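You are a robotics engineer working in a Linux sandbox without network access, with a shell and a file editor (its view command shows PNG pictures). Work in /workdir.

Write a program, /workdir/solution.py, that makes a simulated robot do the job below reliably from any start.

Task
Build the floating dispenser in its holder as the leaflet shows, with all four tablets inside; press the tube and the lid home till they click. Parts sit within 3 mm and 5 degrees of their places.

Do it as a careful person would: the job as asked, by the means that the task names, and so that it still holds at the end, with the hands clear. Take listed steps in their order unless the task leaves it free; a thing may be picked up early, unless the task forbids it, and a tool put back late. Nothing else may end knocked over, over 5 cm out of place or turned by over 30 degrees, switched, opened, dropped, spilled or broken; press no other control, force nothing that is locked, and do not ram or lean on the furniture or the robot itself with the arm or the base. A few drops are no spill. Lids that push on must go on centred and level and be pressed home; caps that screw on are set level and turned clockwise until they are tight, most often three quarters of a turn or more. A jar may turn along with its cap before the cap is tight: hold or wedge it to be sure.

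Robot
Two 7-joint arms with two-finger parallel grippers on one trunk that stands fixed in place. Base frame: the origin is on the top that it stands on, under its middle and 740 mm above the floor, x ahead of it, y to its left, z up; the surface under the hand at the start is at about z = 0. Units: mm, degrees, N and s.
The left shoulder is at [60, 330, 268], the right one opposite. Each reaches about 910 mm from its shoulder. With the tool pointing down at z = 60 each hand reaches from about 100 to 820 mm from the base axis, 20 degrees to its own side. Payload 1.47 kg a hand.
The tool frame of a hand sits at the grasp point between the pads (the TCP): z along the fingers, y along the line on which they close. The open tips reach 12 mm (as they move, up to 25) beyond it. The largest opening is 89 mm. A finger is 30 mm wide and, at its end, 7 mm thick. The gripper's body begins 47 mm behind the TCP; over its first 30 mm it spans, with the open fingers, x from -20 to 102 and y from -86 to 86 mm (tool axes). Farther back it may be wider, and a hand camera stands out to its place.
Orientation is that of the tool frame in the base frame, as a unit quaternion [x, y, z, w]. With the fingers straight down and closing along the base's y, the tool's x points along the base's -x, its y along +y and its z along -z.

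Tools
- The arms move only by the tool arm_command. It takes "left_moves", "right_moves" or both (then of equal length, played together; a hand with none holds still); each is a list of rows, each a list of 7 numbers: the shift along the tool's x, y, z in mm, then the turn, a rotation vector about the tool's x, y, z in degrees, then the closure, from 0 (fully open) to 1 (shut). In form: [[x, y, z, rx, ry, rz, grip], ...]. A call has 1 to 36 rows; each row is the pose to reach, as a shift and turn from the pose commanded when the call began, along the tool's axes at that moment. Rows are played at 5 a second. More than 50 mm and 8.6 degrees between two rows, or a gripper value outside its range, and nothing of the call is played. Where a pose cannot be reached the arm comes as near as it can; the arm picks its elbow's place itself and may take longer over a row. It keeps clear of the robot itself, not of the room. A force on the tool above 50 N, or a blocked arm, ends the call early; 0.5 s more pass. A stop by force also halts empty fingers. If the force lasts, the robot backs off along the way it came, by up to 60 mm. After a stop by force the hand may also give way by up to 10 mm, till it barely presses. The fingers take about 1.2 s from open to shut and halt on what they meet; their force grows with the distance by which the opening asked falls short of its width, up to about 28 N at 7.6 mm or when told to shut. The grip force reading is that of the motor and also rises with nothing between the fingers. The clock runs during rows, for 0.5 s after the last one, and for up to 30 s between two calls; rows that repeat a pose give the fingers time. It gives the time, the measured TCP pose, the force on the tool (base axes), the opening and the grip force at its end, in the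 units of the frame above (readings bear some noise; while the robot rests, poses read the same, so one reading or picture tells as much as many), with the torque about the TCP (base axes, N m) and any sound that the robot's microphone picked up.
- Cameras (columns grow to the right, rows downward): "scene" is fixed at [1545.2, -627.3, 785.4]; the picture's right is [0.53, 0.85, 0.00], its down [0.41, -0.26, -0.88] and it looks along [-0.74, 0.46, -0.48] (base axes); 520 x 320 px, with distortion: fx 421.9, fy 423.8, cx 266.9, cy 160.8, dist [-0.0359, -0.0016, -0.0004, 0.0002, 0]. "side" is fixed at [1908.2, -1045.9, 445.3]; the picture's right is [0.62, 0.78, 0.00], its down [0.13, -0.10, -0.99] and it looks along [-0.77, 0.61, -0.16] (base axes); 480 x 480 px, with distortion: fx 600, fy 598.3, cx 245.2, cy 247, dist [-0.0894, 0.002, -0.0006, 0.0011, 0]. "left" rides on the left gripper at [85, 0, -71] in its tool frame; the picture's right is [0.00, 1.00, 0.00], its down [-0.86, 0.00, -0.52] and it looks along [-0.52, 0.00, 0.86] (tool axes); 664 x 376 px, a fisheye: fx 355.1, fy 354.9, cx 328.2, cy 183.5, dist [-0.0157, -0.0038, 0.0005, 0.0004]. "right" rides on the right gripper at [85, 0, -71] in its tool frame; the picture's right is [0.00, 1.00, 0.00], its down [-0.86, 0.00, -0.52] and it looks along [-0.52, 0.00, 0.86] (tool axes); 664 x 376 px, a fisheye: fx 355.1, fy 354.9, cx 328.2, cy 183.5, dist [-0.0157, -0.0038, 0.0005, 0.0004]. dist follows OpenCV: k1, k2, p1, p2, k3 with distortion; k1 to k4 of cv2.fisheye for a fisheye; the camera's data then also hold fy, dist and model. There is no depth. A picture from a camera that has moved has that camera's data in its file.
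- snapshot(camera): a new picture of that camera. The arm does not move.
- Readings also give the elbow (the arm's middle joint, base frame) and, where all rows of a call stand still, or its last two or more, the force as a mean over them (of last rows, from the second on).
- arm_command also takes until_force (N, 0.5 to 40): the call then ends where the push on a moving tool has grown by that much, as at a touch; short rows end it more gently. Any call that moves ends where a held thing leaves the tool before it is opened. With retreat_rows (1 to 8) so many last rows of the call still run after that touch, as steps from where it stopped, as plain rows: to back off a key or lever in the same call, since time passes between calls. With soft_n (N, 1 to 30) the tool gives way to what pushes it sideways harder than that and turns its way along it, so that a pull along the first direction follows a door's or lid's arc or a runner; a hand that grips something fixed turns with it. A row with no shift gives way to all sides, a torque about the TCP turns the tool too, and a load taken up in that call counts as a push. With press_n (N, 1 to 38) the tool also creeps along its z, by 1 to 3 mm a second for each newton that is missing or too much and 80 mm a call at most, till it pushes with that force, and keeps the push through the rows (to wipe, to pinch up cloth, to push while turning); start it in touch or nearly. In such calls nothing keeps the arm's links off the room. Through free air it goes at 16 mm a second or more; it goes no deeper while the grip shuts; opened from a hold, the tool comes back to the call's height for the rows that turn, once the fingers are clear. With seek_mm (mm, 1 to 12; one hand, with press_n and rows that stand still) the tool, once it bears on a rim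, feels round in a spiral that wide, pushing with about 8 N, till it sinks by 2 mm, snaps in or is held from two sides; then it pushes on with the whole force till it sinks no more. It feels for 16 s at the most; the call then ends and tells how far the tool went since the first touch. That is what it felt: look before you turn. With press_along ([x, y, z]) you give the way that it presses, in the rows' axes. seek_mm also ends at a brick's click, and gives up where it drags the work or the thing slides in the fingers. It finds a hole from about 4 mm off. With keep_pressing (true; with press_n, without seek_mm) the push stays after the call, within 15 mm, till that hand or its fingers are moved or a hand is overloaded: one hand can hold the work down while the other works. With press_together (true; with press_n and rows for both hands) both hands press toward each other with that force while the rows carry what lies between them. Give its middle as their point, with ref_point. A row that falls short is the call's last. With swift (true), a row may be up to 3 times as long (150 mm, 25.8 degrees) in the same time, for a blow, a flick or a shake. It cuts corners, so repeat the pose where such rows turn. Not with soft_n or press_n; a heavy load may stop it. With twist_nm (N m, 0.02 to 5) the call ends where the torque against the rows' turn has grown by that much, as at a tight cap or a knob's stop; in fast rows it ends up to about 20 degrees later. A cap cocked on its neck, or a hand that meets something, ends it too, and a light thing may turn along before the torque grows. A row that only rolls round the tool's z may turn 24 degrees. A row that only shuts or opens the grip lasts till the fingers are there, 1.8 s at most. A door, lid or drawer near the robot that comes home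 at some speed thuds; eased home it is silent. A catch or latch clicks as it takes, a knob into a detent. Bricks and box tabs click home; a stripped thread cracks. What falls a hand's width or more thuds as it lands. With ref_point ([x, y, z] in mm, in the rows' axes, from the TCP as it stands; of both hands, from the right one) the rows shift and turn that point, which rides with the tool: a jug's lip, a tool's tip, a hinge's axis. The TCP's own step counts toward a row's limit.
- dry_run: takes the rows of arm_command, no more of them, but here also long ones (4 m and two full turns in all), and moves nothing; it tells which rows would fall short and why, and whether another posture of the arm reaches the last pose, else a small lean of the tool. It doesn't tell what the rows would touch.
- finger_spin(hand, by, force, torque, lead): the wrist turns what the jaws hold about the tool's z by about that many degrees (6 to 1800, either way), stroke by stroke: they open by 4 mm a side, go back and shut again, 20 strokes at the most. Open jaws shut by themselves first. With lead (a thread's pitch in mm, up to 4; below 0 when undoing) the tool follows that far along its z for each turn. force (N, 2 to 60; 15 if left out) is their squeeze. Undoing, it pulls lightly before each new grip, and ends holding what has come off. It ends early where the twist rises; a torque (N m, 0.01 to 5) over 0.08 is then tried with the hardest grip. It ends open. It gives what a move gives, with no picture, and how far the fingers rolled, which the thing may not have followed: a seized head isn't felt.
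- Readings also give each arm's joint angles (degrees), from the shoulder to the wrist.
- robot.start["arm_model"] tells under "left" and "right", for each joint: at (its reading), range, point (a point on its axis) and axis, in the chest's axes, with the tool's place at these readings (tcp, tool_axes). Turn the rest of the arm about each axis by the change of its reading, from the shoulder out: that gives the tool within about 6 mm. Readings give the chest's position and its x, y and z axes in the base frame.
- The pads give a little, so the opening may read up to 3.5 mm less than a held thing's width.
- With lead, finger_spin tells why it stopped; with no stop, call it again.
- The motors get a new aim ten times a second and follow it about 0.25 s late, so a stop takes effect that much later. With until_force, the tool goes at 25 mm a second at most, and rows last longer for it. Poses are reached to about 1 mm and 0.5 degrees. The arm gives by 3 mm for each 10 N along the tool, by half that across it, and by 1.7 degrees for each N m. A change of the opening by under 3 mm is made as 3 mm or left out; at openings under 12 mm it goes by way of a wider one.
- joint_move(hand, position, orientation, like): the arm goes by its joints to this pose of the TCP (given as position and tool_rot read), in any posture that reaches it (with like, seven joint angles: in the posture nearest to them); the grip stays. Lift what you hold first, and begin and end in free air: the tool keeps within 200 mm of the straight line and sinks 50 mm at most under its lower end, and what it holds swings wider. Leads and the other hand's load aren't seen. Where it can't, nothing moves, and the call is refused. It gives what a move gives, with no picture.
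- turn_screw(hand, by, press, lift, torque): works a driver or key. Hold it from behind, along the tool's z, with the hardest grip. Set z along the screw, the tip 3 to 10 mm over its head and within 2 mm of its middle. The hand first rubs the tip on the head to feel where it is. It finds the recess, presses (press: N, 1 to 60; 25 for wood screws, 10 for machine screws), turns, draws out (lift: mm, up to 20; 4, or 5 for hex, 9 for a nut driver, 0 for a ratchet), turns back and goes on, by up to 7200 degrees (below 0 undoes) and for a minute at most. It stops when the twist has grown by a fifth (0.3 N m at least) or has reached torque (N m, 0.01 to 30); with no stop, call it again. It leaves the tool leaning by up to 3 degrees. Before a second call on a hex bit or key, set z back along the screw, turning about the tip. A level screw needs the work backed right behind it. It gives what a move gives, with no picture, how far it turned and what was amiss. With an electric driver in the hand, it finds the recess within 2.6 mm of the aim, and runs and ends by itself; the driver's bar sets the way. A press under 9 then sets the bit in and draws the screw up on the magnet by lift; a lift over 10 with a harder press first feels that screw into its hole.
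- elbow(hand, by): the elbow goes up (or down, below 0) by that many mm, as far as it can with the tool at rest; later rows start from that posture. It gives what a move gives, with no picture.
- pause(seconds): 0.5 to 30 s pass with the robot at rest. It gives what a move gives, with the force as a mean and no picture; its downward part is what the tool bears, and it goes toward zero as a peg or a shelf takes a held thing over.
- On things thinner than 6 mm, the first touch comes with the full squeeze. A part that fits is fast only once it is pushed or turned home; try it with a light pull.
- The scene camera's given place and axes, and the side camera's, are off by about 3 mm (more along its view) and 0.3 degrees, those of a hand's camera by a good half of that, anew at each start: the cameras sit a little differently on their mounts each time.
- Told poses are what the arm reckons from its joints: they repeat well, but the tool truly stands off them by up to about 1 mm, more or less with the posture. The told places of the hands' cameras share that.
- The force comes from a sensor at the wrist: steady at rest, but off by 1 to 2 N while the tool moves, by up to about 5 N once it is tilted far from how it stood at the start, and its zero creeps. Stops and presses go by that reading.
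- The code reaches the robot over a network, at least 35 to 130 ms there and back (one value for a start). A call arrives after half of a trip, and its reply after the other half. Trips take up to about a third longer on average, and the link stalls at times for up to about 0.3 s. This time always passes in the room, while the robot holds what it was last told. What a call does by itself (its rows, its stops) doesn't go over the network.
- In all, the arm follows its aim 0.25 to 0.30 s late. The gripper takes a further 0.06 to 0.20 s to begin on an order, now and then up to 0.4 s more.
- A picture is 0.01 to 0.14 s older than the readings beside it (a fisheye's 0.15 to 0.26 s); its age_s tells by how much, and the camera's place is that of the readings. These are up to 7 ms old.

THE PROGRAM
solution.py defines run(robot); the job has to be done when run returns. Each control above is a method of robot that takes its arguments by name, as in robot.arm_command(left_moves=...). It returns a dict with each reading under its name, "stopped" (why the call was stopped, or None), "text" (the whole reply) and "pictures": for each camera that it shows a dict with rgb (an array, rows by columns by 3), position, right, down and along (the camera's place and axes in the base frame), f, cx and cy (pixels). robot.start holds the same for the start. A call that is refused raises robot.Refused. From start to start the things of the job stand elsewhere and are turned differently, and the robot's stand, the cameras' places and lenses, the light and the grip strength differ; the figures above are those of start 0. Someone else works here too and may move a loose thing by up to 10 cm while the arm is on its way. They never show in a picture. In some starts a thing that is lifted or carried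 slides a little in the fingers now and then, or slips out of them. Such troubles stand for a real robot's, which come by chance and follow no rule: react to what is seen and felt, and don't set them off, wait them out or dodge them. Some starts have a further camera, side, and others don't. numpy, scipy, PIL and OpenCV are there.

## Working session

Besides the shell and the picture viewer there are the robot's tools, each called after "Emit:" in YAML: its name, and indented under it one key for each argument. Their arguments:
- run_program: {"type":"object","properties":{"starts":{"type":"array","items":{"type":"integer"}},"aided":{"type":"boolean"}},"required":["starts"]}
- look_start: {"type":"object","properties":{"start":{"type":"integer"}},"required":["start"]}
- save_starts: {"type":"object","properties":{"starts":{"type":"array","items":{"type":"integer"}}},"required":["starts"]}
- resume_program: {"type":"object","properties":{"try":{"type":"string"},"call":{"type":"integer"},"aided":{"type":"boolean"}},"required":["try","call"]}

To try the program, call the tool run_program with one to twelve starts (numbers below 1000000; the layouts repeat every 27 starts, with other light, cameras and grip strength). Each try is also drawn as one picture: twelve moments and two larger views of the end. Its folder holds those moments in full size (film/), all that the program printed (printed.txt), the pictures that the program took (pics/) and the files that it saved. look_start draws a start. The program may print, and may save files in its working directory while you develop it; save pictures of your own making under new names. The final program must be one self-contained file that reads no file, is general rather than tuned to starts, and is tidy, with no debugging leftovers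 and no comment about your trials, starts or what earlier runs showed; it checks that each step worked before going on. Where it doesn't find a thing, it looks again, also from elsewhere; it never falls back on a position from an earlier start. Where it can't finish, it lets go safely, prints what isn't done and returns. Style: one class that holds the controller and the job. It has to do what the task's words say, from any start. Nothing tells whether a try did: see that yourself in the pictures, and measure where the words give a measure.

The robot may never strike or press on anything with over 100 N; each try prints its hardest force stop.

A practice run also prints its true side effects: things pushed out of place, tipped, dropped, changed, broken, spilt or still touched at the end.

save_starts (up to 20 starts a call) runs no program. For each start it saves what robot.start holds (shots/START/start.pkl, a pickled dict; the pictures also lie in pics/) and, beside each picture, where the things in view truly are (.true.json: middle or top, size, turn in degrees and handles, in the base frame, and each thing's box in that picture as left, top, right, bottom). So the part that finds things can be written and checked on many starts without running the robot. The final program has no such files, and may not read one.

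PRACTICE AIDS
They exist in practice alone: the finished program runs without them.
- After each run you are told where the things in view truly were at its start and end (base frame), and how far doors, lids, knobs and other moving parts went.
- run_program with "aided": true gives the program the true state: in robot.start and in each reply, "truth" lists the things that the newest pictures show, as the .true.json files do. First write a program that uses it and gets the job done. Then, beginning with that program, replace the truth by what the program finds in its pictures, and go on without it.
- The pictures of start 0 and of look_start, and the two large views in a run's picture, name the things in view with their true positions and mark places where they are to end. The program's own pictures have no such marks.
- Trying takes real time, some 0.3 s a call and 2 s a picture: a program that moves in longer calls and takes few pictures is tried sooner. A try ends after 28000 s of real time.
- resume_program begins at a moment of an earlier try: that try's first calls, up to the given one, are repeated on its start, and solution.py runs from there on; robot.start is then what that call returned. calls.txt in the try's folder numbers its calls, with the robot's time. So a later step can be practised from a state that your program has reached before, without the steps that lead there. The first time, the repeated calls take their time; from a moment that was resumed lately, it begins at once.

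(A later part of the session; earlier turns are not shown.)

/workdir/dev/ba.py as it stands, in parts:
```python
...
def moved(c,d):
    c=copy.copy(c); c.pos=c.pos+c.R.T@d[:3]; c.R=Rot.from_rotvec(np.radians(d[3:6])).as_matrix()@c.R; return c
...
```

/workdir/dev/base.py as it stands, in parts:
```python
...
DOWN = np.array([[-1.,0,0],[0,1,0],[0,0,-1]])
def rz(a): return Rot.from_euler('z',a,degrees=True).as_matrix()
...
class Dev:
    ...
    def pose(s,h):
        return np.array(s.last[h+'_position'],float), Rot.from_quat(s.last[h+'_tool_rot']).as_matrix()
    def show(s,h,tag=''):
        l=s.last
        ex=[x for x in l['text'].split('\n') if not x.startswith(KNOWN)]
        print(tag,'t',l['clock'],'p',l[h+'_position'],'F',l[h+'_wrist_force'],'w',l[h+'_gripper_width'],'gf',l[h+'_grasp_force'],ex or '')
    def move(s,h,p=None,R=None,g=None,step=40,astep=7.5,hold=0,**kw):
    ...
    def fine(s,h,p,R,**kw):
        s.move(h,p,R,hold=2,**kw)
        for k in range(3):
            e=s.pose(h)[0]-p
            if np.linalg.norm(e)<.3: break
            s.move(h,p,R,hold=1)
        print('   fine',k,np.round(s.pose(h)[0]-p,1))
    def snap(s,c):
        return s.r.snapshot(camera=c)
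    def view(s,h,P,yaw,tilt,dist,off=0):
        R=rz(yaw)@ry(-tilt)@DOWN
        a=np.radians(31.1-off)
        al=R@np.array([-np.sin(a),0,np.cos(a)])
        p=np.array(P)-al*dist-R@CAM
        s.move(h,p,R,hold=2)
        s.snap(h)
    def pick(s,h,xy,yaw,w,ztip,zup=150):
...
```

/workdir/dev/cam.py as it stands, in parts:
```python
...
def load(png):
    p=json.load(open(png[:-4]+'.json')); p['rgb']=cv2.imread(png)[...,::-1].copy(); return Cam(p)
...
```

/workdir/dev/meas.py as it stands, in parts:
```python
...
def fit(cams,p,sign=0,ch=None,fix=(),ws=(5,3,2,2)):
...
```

View /workdir/dev/a.png

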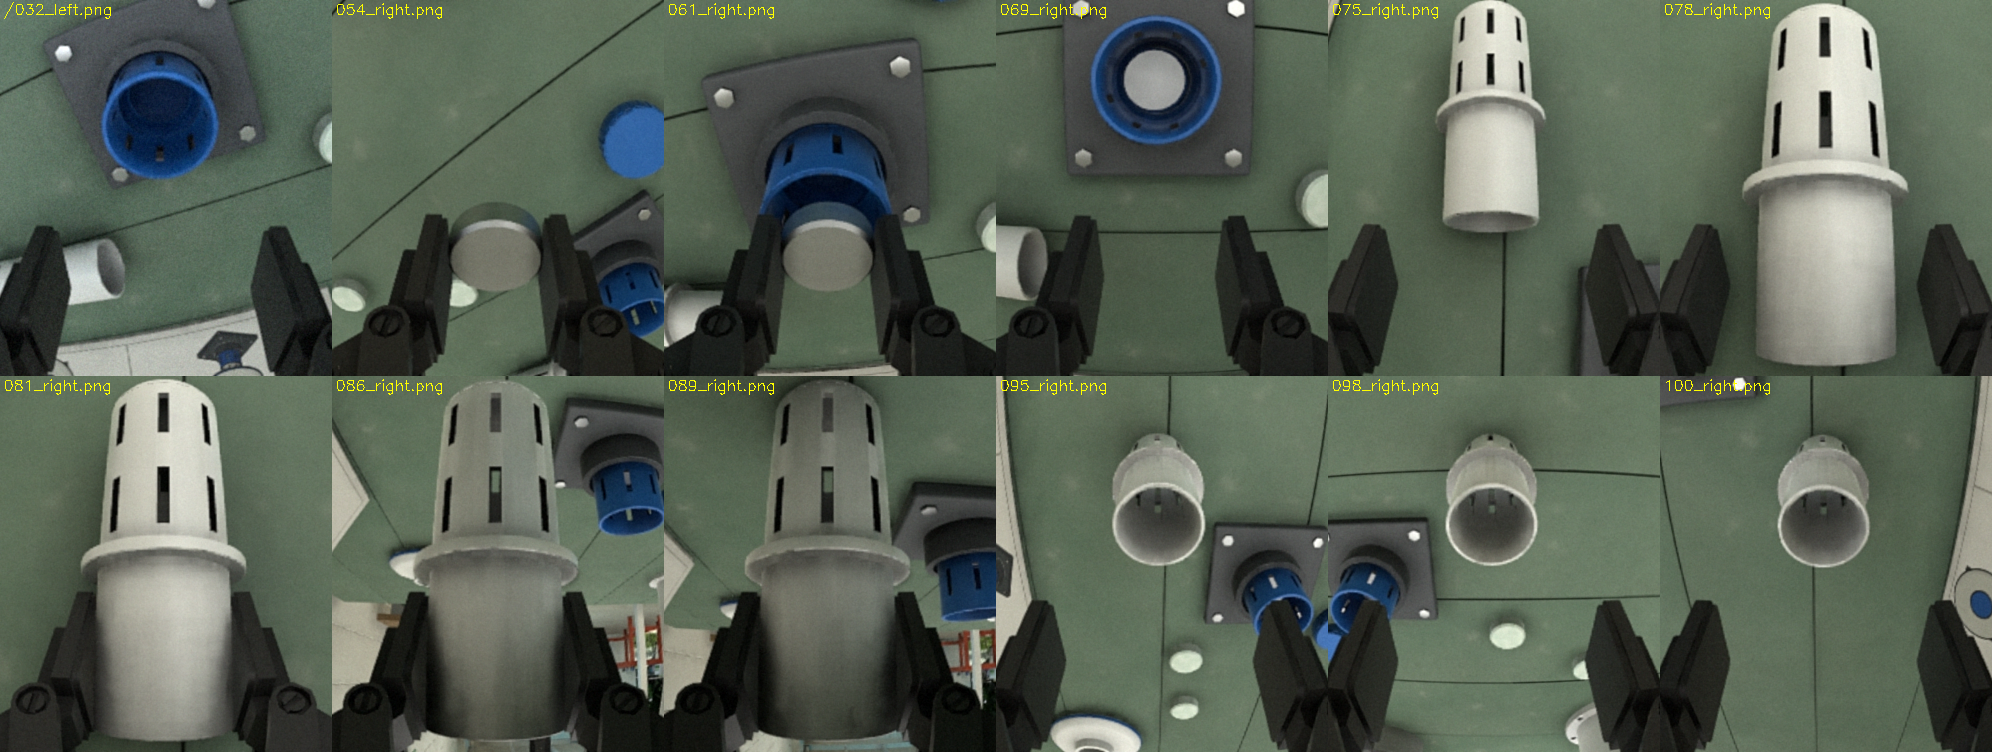

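```bash
cd /workdir; python3 - <<'E'
import sys; sys.path.insert(0,'dev')
from ba import *
M={h:np.load(f'dev/mount1_{h}.npy')[5:] for h in('left','right')}
L=lambda f: moved(load(f),M[f.split('_')[-1][:-4]])
C=[L(f'runs/008_start1/pics/{n}_right.png') for n in('095','098','100')]
p=fit(C,[434,-159,125,20],1,ws=(3,2,2,2)); fit(C,[*p[:3],22.3],-1,ws=(2,2,2))
C=[L(f'runs/008_start1/pics/{n}.png') for n in('032_left','037_right','069_right')]
fit(C[1:],[330,-50.5,70,26],-1,ch=[-.3,-.3,1]); fit(C[2:],[329,-52,29,15.3],-1,fix=(3,))
E
cat dev/base.py > solution.py; cat >> solution.py <<'E'
H=np.array([330.3,-50.4])
def run(robot):
    d=Dev(robot); h='right'; R=rz(-60)@DOWN
    d.pick(h,[434.3,-158.7],-60,45,100,zup=215)
    d.move(h,[*H,215],R); d.fine(h,[*H,199],R); d.snap(h)
    d.move(h,[*H,130],R,step=5,until_force=5); d.show(h,'tube down'); d.snap(h)
    for f in(10,15,20,25,30):
        d.move(h,hold=5,press_n=f); d.show(h,f'press {f}')
        if 'click' in d.last['text']: break
    d.snap(h)
    d.move(h,g=1-60/89,hold=2); d.show(h,'open'); 
    d.move(h,[*H,230],R,step=20)
    for y in(-60,-150): d.view(h,[*H,155],y,0,170,5)
E
```

```text
[ 434.85 -158.44  125.81   20.11] rms 0.15 [90, 90, 90]
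[ 434.86 -158.41  125.21   22.1 ] rms 0.12 [90, 90, 90]
[330.23 -50.51  71.73  25.44] rms 0.18 [62, 90]
[330.04 -51.78  31.    15.3 ] rms 0.0 [90]
```

Emit:
resume_program:
  try: "runs/008_start1"
  call: 83

```text
start 1: the program ran to its end; ended at 147 s after 34 calls; force stops 0; side effects: none; picture: runs/009_start1/film.png
truly, at the start (base frame, mm): flow sleeve middle [218.0, 137.0, 29.0], turned 70.0 degrees; ballast weight middle [161.0, -51.0, 7.0], turned -75.0 degrees; biofilm tablet middle [395.0, 154.0, 8.0], turned 99.0 degrees; biofilm tablet middle [257.0, -175.0, 8.0], turned 176.0 degrees; biofilm tablet middle [200.0, -272.0, 8.0], turned -127.0 degrees; biofilm tablet middle [400.0, 57.0, 8.0], turned -58.0 degrees; float middle [521.0, 242.0, 19.0], turned 170.0 degrees; tablet tube middle [435.0, -187.0, 27.0], turned -89.0 degrees; dispenser lid middle [230.0, 19.0, 9.0], turned -20.0 degrees; leaflet middle [654.0, -173.0, 133.0], turned -91.0 degrees
truly, at the end (base frame, mm): flow sleeve middle [330.0, -49.0, 41.0], turned 65.0 degrees; ballast weight middle [330.0, -50.0, 23.0], turned -45.0 degrees; biofilm tablet middle [395.0, 154.0, 8.0], turned 99.0 degrees; biofilm tablet middle [257.0, -175.0, 8.0], turned 176.0 degrees; biofilm tablet middle [200.0, -272.0, 8.0], turned -127.0 degrees; biofilm tablet middle [400.0, 57.0, 8.0], turned -58.0 degrees; float middle [521.0, 242.0, 19.0], turned 170.0 degrees; tablet tube middle [330.0, -49.0, 93.0], turned -93.0 degrees; dispenser lid middle [230.0, 19.0, 9.0], turned -20.0 degrees; leaflet middle [654.0, -173.0, 133.0], turned -91.0 degrees
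   fine 2 [ 0.   0.5 -0.9]
   fine 2 [ 0.5 -0.5 -0.1]
grip t 118.4 p [434.8, -159.1, 123.3] F [0.0, 0.0, 0.6] w 44.1 gf 26.8 
lift t 120.4 p [434.3, -158.7, 214.7] F [-0.4, 0.1, -0.5] w 44.1 gf 26.0 
   fine 2 [0.3 0.1 0.4]
tube down t 129.2 p [330.7, -50.7, 154.7] F [-0.4, 0.3, 1.5] w 44.1 gf 26.7 ["stopped in row 11 (right hand): the force on the tool changed by as much as was asked; the commanded pose now lies on the row's line, as far along as the tool got"]
press 10 t 131.1 p [330.7, -49.1, 154.6] F [-0.8, -1.2, 8.4] w 44.1 gf 25.9 
press 15 t 132.9 p [331.2, -48.7, 154.3] F [-1.8, -1.5, 13.8] w 44.1 gf 26.3 
press 20 t 134.8 p [331.7, -47.8, 153.1] F [-3.9, -3.9, 20.8] w 44.1 gf 26.6 ['heard: snap']
press 25 t 136.6 p [331.4, -47.3, 149.4] F [-3.4, -4.6, 21.6] w 44.1 gf 26.5 
press 30 t 138.4 p [331.5, -47.8, 138.7] F [-5.7, -4.0, 23.4] w 43.7 gf 25.6 
open t 140.9 p [331.4, -48.0, 139.2] F [-0.1, 0.6, 0.3] w 60.0 gf 0.0
```

```bash
cd /workdir; tail -2 runs/009_start1/calls.txt; cat dev/base.py > solution.py; cat >> solution.py <<'E'
H=np.array([330.2,-49.3])
def run(robot):
    d=Dev(robot)
    def tab(h,xy,yaw,yaw2,off):
        R=rz(yaw2)@DOWN; G=H+off
        d.pick(h,xy,yaw,36,7,zup=200)
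        d.move(h,[*G,200],R); d.fine(h,[*G,192],R); d.snap(h)
        d.move(h,[*G,170],R,step=3,until_force=3); d.show(h,'tab down')
        d.move(h,d.pose(h)[0]+[0,0,1],R,hold=1)
        d.move(h,g=1-43/89,hold=3); d.show(h,'open'); 
        d.move(h,[*H,215],R,step=20)
        d.view(h,[*H,155],yaw2,-15,150,16)
    d.move('right',[257,-175,230],rz(-60)@DOWN)
    tab('right',[257,-175],-60,-60,[0,0]); tab('right',[200,-272],-60,-60,[1,0])
    d.move('right',[380,-330,300],rz(-30)@DOWN)
    d.move('left',[400,57,250],rz(10)@DOWN)
    tab('left',[400,57],10,10,[0,0]); tab('left',[395,154],10,10,[0,-1])
    h='left'; R=rz(10)@DOWN
    d.move(h,[450,150,260],R)
    d.pick(h,[521,243],10,55.4,27,zup=220)
    d.move(h,[*H,220],R); d.fine(h,[*H,210],R); d.snap(h)
    d.move(h,[*H,140],R,step=4,until_force=5); d.show(h,'float down'); d.snap(h)
E
```

```text
116 147.3 s arm_command
117 147.4 s snapshot
```

Emit:
resume_program:
  try: "runs/009_start1"
  call: 117

```text
start 1: the program ran to its end; ended at 294 s after 123 calls; force stops 0; side effects: fd float is still touched; picture: runs/010_start1/film.png
truly, at the start (base frame, mm): flow sleeve middle [218.0, 137.0, 29.0], turned 70.0 degrees; ballast weight middle [161.0, -51.0, 7.0], turned -75.0 degrees; biofilm tablet middle [395.0, 154.0, 8.0], turned 99.0 degrees; biofilm tablet middle [257.0, -175.0, 8.0], turned 176.0 degrees; biofilm tablet middle [200.0, -272.0, 8.0], turned -127.0 degrees; biofilm tablet middle [400.0, 57.0, 8.0], turned -58.0 degrees; float middle [521.0, 242.0, 19.0], turned 170.0 degrees; tablet tube middle [435.0, -187.0, 27.0], turned -89.0 degrees; dispenser lid middle [230.0, 19.0, 9.0], turned -20.0 degrees; leaflet middle [654.0, -173.0, 133.0], turned -91.0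 degrees
truly, at the end (base frame, mm): flow sleeve middle [330.0, -50.0, 41.0], turned 67.0 degrees; ballast weight middle [330.0, -51.0, 23.0], turned -44.0 degrees; biofilm tablet middle [332.0, -40.0, 79.0], turned -170.0 degrees; biofilm tablet middle [334.0, -51.0, 38.0], turned 179.0 degrees; biofilm tablet middle [162.0, -307.0, 8.0], turned -122.0 degrees; biofilm tablet middle [330.0, -47.0, 54.0], turned -60.0 degrees; float middle [330.0, -49.0, 109.0], turned 171.0 degrees; tablet tube middle [534.0, -46.0, 27.0], turned 176.0 degrees; dispenser lid middle [230.0, 19.0, 9.0], turned -20.0 degrees; leaflet middle [654.0, -173.0, 133.0], turned -91.0 degrees
   fine 1 [-0.2  0.   0.1]
   fine 1 [-0.2  0.1 -0.2]
grip t 159.8 p [257.1, -175.0, 31.5] F [-0.2, -0.1, 0.3] w 35.3 gf 26.9 
lift t 162.3 p [256.2, -175.5, 200.2] F [-0.1, 0.1, -0.1] w 35.3 gf 27.2 
   fine 1 [-0.2  0.   0.2]
tab down t 168.4 p [330.7, -49.8, 169.4] F [-0.3, -0.1, 0.1] w 35.3 gf 26.9 
open t 171.0 p [330.3, -49.7, 170.3] F [-0.1, 0.1, 0.0] w 43.3 gf 0.2 ['heard: thud']
   fine 2 [ 2.7  1.  12. ]
   fine 2 [ 6.   2.3 30.7]
grip t 185.1 p [206.0, -269.7, 62.0] F [-0.2, -0.1, 0.3] w 0.0 gf 21.6 
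lift t 187.4 p [199.7, -271.1, 200.1] F [-0.1, 0.3, 0.2] w 0.0 gf 22.1 
   fine 2 [ 0.1  0.4 -0.4]
tab down t 196.1 p [331.3, -49.5, 169.9] F [0.1, 0.5, 0.6] w 0.0 gf 21.9 
open t 199.4 p [331.5, -49.5, 170.9] F [-0.6, 0.1, 0.3] w 42.9 gf 0.1 
   fine 2 [ 0.2 -0.9  0.2]
   fine 2 [ 0.4 -0.4  0.3]
grip t 220.3 p [400.4, 56.5, 31.6] F [0.0, 0.2, 0.9] w 36.1 gf 26.6 
lift t 222.9 p [398.5, 57.8, 199.2] F [0.1, -0.1, 0.3] w 36.1 gf 27.2 
   fine 2 [-0.2 -0.2 -0.1]
tab down t 229.9 p [330.8, -49.4, 169.9] F [-0.2, 0.5, 0.3] w 36.1 gf 26.9 
open t 232.6 p [331.1, -49.8, 171.1] F [-0.2, 0.4, 0.5] w 42.6 gf 0.0 ['heard: thud']
   fine 2 [ 0.  -0.8 -0.1]
   fine 2 [-0.8  0.4  0.6]
grip t 248.4 p [394.3, 154.4, 32.0] F [-0.1, 0.1, 1.1] w 36.1 gf 26.6 
lift t 250.9 p [395.4, 154.1, 199.9] F [-0.1, 0.2, 0.5] w 36.1 gf 26.8 
   fine 2 [ 0.  -0.1  0.5]
tab down t 259.6 p [330.4, -50.9, 169.1] F [-0.1, 0.2, 0.7] w 36.1 gf 26.5 
open t 262.4 p [330.0, -50.2, 170.3] F [-0.1, 0.2, 0.7] w 42.6 gf 0.0 
   fine 2 [0.1 0.  0.6]
   fine 2 [-0.3  0.1  0.5]
grip t 280.1 p [520.8, 243.0, 49.2] F [0.1, 0.1, 0.8] w 55.9 gf 26.1 
lift t 282.7 p [521.4, 243.7, 219.7] F [0.2, 0.4, -0.2] w 55.9 gf 26.0 
   fine 2 [0.5 0.  0.1]
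float down t 293.9 p [330.4, -49.0, 139.8] F [0.1, 0.2, 0.0] w 55.9 gf 26.2
```

```bash
cd /workdir; python3 - <<'E'
import glob,cv2,numpy as np
fs=[f for f in sorted(glob.glob('runs/009_start1/pics/*.png')) if '/000' not in f][-4:]
f2=[f for f in sorted(glob.glob('runs/010_start1/pics/*.png')) if '/000' not in f]
print([f[-13:] for f in f2])
fs+=[f2[i] for i in (0,3,4,9,13,14,19,-1)]
ims=[cv2.imread(f)[:,166:498].copy() for f in fs]
for i,f in zip(ims,fs): cv2.putText(i,f[5:8]+' '+f[-13:],(3,14),0,.5,(0,255,255))
cv2.imwrite('dev/a.png',cv2.convertScaleAbs(np.vstack([np.hstack(ims[:6]),np.hstack(ims[6:])]),alpha=1.3))
E
```

```text
['142_right.png', '148_right.png', '153_right.png', '155_right.png', '159_right.png', '166_right.png', '173_right.png', '179_right.png', '182_right.png', '188_right.png', '195_right.png', '/204_left.png', '/210_left.png', '/213_left.png', '/218_left.png', '/225_left.png', '/231_left.png', '/238_left.png', '/240_left.png', '/246_left.png', '/253_left.png', '/260_left.png', '/267_left.png', '/269_left.png', '/275_left.png', '/278_left.png']
```

View /workdir/dev/a.png

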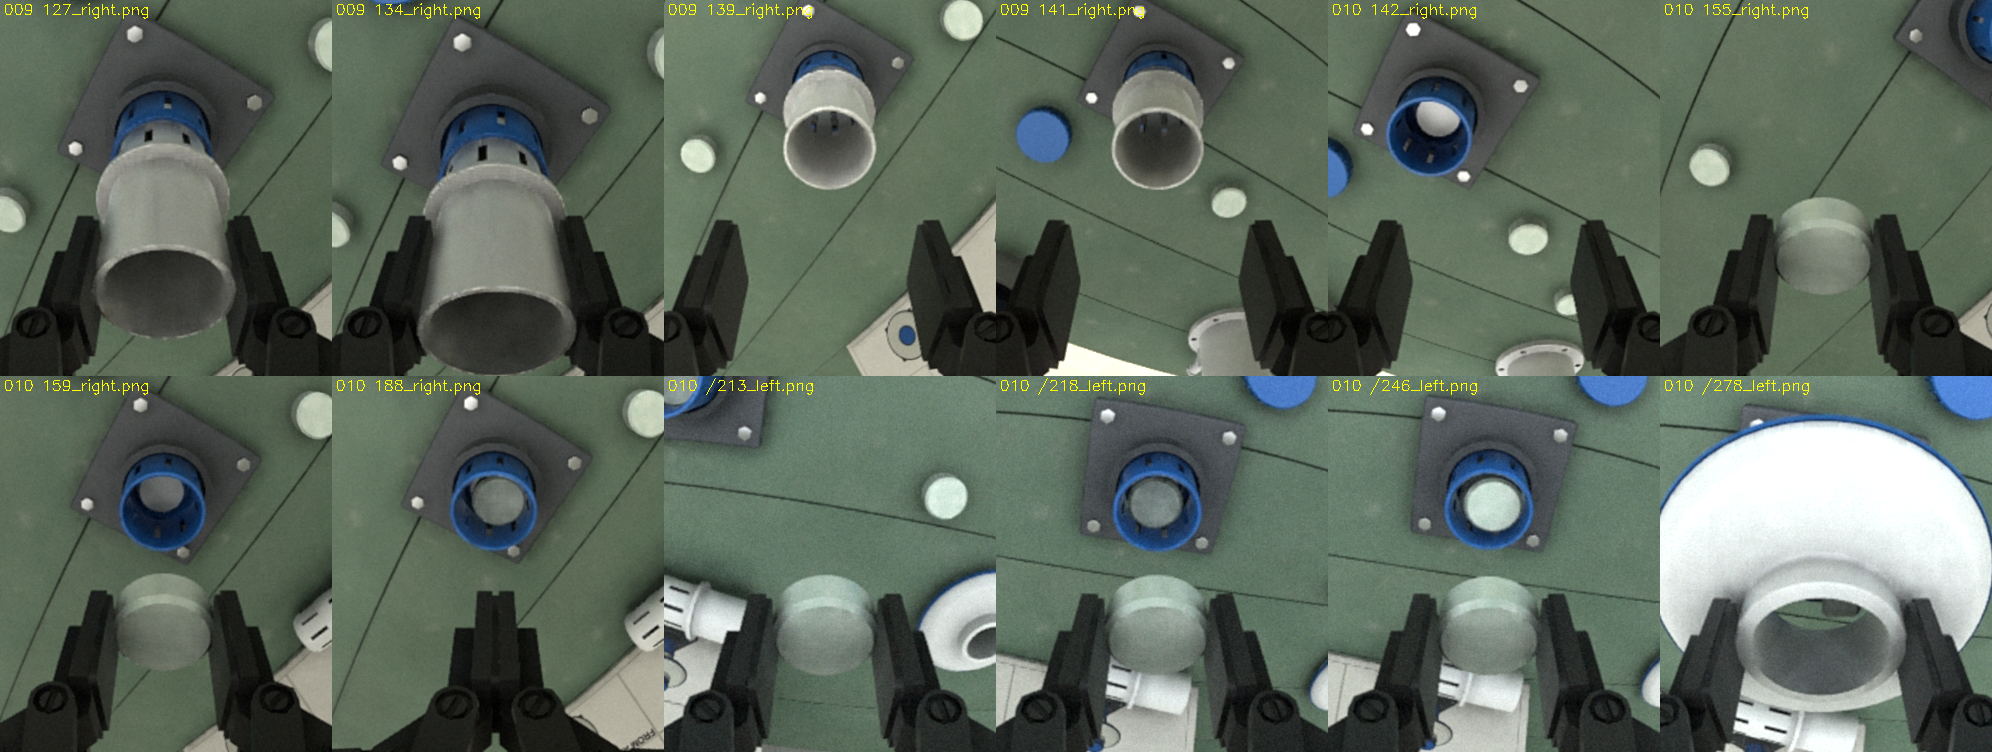

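```bash
cd /workdir; cp runs/008_start1/solution.py solution.py; sed -i 's/^def run(robot):/def part1(robot):/' solution.py; cat >> solution.py <<'E'
    return d
def run(robot):
    d=part1(robot); H=np.array([330.3,-50.2])
    h='right'; R=rz(-60)@DOWN
    d.pick(h,[434.6,-158.6],-60,45,76,zup=200)
    d.move(h,[*H,200],R); d.fine(h,[*H,176],R); d.snap(h)
    d.move(h,[*H,115],R,step=5,until_force=5); d.show(h,'tube down'); d.snap(h)
    for f in(16,20,25,30):
        d.move(h,hold=5,press_n=f); d.show(h,f'press {f}')
        if 'heard' in d.last['text']: break
    d.snap(h)
    d.move(h,g=1-60/89,hold=2); d.show(h,'open'); 
    d.move(h,[*H,230],R,step=20)
    H=np.array([330.2,-49.3])
    d.view(h,[*H,155],-60,0,170,5)
    d.view(h,[*H,155],-60,-15,150,16)
    def tab(h,xy,yaw,yaw2,off):
        R=rz(yaw2)@DOWN; G=H+off
        d.pick(h,xy,yaw,36,7,zup=210)
        d.move(h,[*G,210],R); d.fine(h,[*G,192],R); d.snap(h)
        d.move(h,[*G,170],R,step=3,until_force=3); d.show(h,'tab down')
        d.move(h,d.pose(h)[0]+[0,0,1],R,hold=1)
        d.move(h,g=1-43/89,hold=3); d.show(h,'open'); 
        d.move(h,[*H,215],R,step=20)
        d.view(h,[*H,155],yaw2,-15,150,16)
    d.move('right',[257,-175,230],rz(-60)@DOWN)
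    tab('right',[257,-175],-60,-60,[0,0]); d.move('right',[257,-175,230],rz(-130)@DOWN); tab('right',[200,-272],-130,-60,[1,0])
    d.move('right',[380,-330,300],rz(-30)@DOWN)
    d.move('left',[400,57,250],rz(10)@DOWN)
    tab('left',[400,57],10,10,[0,0]); tab('left',[395,154],10,10,[0,-1])
    h='left'; R=rz(10)@DOWN
    d.move(h,[450,150,260],R)
    d.pick(h,[521,243],10,55.4,27,zup=220)
    d.move(h,[*H,220],R); d.fine(h,[*H,210],R); d.snap(h)
    d.move(h,[*H,140],R,step=4,until_force=5); d.show(h,'float down'); d.snap(h)
    d.move(h,g=1-70/89,hold=2); d.show(h,'open'); 
    d.move(h,[*H,230],R,step=20)
    d.view(h,[*H,155],10,0,170,5)
    d.move(h,[230,19,230],R)
    d.pick(h,[230.4,19.4],10,53,5,zup=220)
    d.move(h,[*H,220],R); d.fine(h,[*H,192],R); d.snap(h)
    d.move(h,[*H,150],R,step=3,until_force=5); d.show(h,'lid down'); d.snap(h)
    for f in(10,14,18,22):
        d.move(h,hold=5,press_n=f); d.show(h,f'press {f}')
        if 'heard' in d.last['text']: break
    d.move(h,g=1-70/89,hold=2); d.show(h,'open'); 
    d.move(h,[*H,230],R,step=20)
    d.view(h,[*H,155],10,0,170,5); d.view(h,[*H,155],10,35,190,5)
E
```

```text
(no output)
```

Emit:
run_program:
  starts: [1]

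```text
start 1: the program ran to its end; ended at 329 s after 272 calls; force stops 0; side effects: none; picture: runs/011_start1/film.png
truly, at the start (base frame, mm): flow sleeve middle [218.0, 137.0, 29.0], turned 70.0 degrees; ballast weight middle [161.0, -51.0, 7.0], turned -75.0 degrees; biofilm tablet middle [395.0, 154.0, 8.0], turned 99.0 degrees; biofilm tablet middle [257.0, -175.0, 8.0], turned 176.0 degrees; biofilm tablet middle [200.0, -272.0, 8.0], turned -127.0 degrees; biofilm tablet middle [400.0, 57.0, 8.0], turned -58.0 degrees; float middle [521.0, 242.0, 19.0], turned 170.0 degrees; tablet tube middle [435.0, -187.0, 27.0], turned -89.0 degrees; dispenser lid middle [230.0, 19.0, 9.0], turned -20.0 degrees; leaflet middle [654.0, -173.0, 133.0], turned -91.0 degrees
truly, at the end (base frame, mm): flow sleeve middle [330.0, -50.0, 41.0], turned 66.0 degrees; ballast weight middle [331.0, -51.0, 23.0], turned -24.0 degrees; biofilm tablet middle [329.0, -50.0, 74.0], turned 96.0 degrees; biofilm tablet middle [331.0, -52.0, 42.0], turned 177.0 degrees; biofilm tablet middle [200.0, -272.0, 8.0], turned -127.0 degrees; biofilm tablet middle [330.0, -50.0, 58.0], turned -60.0 degrees; float middle [330.0, -50.0, 123.0], turned 173.0 degrees; tablet tube middle [330.0, -50.0, 93.0], turned -92.0 degrees; dispenser lid middle [330.0, -50.0, 151.0], turned -20.0 degrees; leaflet middle [654.0, -173.0, 133.0], turned -91.0 degrees
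1.9 
   fine 2 [-0.7  0.4 -0.2]
tab down t 194.1 p [331.8, -49.4, 169.8] F [-0.1, 0.2, 0.6] w 0.0 gf 21.9 
open t 197.9 p [331.9, -49.5, 171.6] F [0.6, 0.3, 2.6] w 55.9 gf 0.2 
   fine 0 [0.2 0.2 0. ]
   fine 2 [-0.5  0.   0.4]
grip t 216.6 p [399.5, 56.9, 31.8] F [-0.2, 0.1, 1.0] w 36.1 gf 26.8 
lift t 219.3 p [400.9, 57.0, 209.7] F [0.0, 0.3, 0.4] w 36.1 gf 27.2 
   fine 0 [-0.2 -0.2 -0.1]
tab down t 224.2 p [330.5, -49.4, 179.6] F [-0.5, 0.4, 1.0] w 36.1 gf 27.1 ["stopped in row 7 (left hand): the force on the tool changed by as much as was asked; the commanded pose now lies on the row's line, as far along as the tool got"]
open t 227.0 p [330.4, -49.4, 180.4] F [-0.1, 0.4, 0.9] w 42.9 gf 0.0 ['heard: thud']
   fine 2 [-0.8  0.  -0.3]
   fine 2 [-0.1 -0.4  0.8]
grip t 243.9 p [394.9, 154.9, 32.3] F [-0.2, 0.2, 1.1] w 36.1 gf 27.1 
lift t 246.6 p [395.6, 153.5, 209.6] F [0.1, -0.1, 0.4] w 36.1 gf 27.2 
   fine 2 [0.1 0.1 0. ]
tab down t 255.0 p [330.0, -50.0, 179.6] F [0.0, 0.2, 1.2] w 36.1 gf 26.7 ["stopped in row 7 (left hand): the force on the tool changed by as much as was asked; the commanded pose now lies on the row's line, as far along as the tool got"]
open t 257.6 p [330.3, -50.5, 180.4] F [-0.4, 0.2, 0.9] w 42.6 gf 0.0 ['heard: thud']
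   fine 2 [-0.2 -0.3  0.3]
   fine 2 [0.7 0.  0.1]
grip t 274.8 p [521.7, 243.0, 48.7] F [-0.1, 0.4, 0.3] w 55.9 gf 27.1 
lift t 277.3 p [521.1, 243.7, 220.1] F [0.0, 0.6, 0.2] w 55.9 gf 26.2 
   fine 2 [ 0.  -0.2 -0.1]
float down t 288.2 p [330.0, -49.1, 152.9] F [0.6, -0.3, 1.0] w 55.5 gf 26.5 ["stopped in row 17 (left hand): the force on the tool changed by as much as was asked; the commanded pose now lies on the row's line, as far along as the tool got"]
open t 290.0 p [330.0, -49.2, 152.9] F [0.3, 0.2, 0.6] w 69.9 gf 0.0 
   fine 2 [-0.6  0.7  0.6]
   fine 2 [-0.4  0.2  0.6]
grip t 307.4 p [230.0, 19.7, 27.6] F [0.2, 0.2, 0.7] w 52.4 gf 26.7 
lift t 310.1 p [230.5, 18.9, 219.8] F [0.1, 0.3, 0.5] w 52.4 gf 26.8 
   fine 2 [ 0.4 -0.3  0.5]
lid down t 318.8 p [330.4, -50.0, 171.5] F [-0.4, -0.1, 1.3] w 52.4 gf 26.0 ["stopped in row 10 (left hand): the force on the tool changed by as much as was asked; the commanded pose now lies on the row's line, as far along as the tool got"]
press 10 t 320.7 p [330.6, -50.6, 171.2] F [-1.0, 1.0, 9.0] w 52.4 gf 26.4 
press 14 t 322.5 p [331.2, -50.8, 170.1] F [-2.0, 1.8, 13.7] w 52.4 gf 26.6 ['heard: snap']
open t 324.5 p [331.0, -50.6, 170.3] F [0.2, 0.4, 0.6] w 69.5 gf 0.0
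```

```bash
cd /workdir; grep -v "fine" runs/011_start1/printed.txt | sed -n '13,30p' | cut -c1-150;  python3 - <<'E'
import glob,cv2,numpy as np
f2=[f for f in sorted(glob.glob('runs/011_start1/pics/*.png')) if '/000' not in f and 'scene' not in f]
n=len(f2)
fs=[f2[i] for i in (27,30,34,35,44,45,50,54,56,60,62,64) if i<n]
print(n)
ims=[cv2.imread(f)[:,166:498].copy() for f in fs]
for i,f in zip(ims,fs): cv2.putText(i,f[5:8]+' '+f[-13:],(3,14),0,.5,(0,255,255))
ims+=[0*ims[0]]*(12-len(ims))
cv2.imwrite('dev/a.png',cv2.convertScaleAbs(np.vstack([np.hstack(ims[:6]),np.hstack(ims[6:])]),alpha=1.2))
E
```

```text
stands at [ 434.51025448 -158.35848232  100.87164446]
grip t 118.4 p [434.4, -158.3, 99.5] F [-0.3, -0.3, 0.3] w 44.1 gf 25.6 
lift t 120.5 p [434.0, -158.2, 200.5] F [-0.4, 0.1, -0.4] w 44.1 gf 25.8 
tube down t 129.4 p [330.2, -50.2, 131.1] F [-0.1, -0.2, 1.3] w 44.1 gf 26.5 ["stopped in row 12 (right hand): the force on the tool changed by as muc
press 16 t 131.3 p [331.3, -49.0, 130.4] F [-2.1, -2.5, 15.1] w 44.1 gf 26.9 
press 20 t 133.1 p [331.4, -48.1, 129.2] F [-3.7, -3.5, 19.1] w 44.1 gf 26.2 ['heard: snap']
open t 135.7 p [331.1, -48.5, 129.7] F [0.1, -0.1, 0.1] w 60.4 gf 0.1 
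grip t 152.8 p [256.6, -175.2, 31.4] F [0.0, 0.1, 0.3] w 35.3 gf 27.0 
lift t 155.5 p [257.2, -174.5, 210.1] F [-0.2, -0.1, 0.2] w 35.3 gf 26.8 
tab down t 163.4 p [330.4, -48.9, 179.9] F [-0.2, -0.4, 1.3] w 35.3 gf 26.5 ["stopped in row 6 (right hand): the force on the tool changed by as much 
open t 166.3 p [330.2, -49.1, 180.8] F [-0.2, -0.2, 0.3] w 43.3 gf 0.1 
grip t 182.5 p [206.0, -269.3, 63.3] F [-0.3, 0.2, 0.2] w 0.0 gf 21.3 
lift t 184.8 p [199.9, -272.3, 210.2] F [0.2, 0.2, -0.1] w 0.0 gf 21.9 
tab down t 194.1 p [331.8, -49.4, 169.8] F [-0.1, 0.2, 0.6] w 0.0 gf 21.9 
open t 197.9 p [331.9, -49.5, 171.6] F [0.6, 0.3, 2.6] w 55.9 gf 0.2 
grip t 216.6 p [399.5, 56.9, 31.8] F [-0.2, 0.1, 1.0] w 36.1 gf 26.8 
lift t 219.3 p [400.9, 57.0, 209.7] F [0.0, 0.3, 0.4] w 36.1 gf 27.2 
tab down t 224.2 p [330.5, -49.4, 179.6] F [-0.5, 0.4, 1.0] w 36.1 gf 27.1 ["stopped in row 7 (left hand): the force on the tool changed by as much as
63
```

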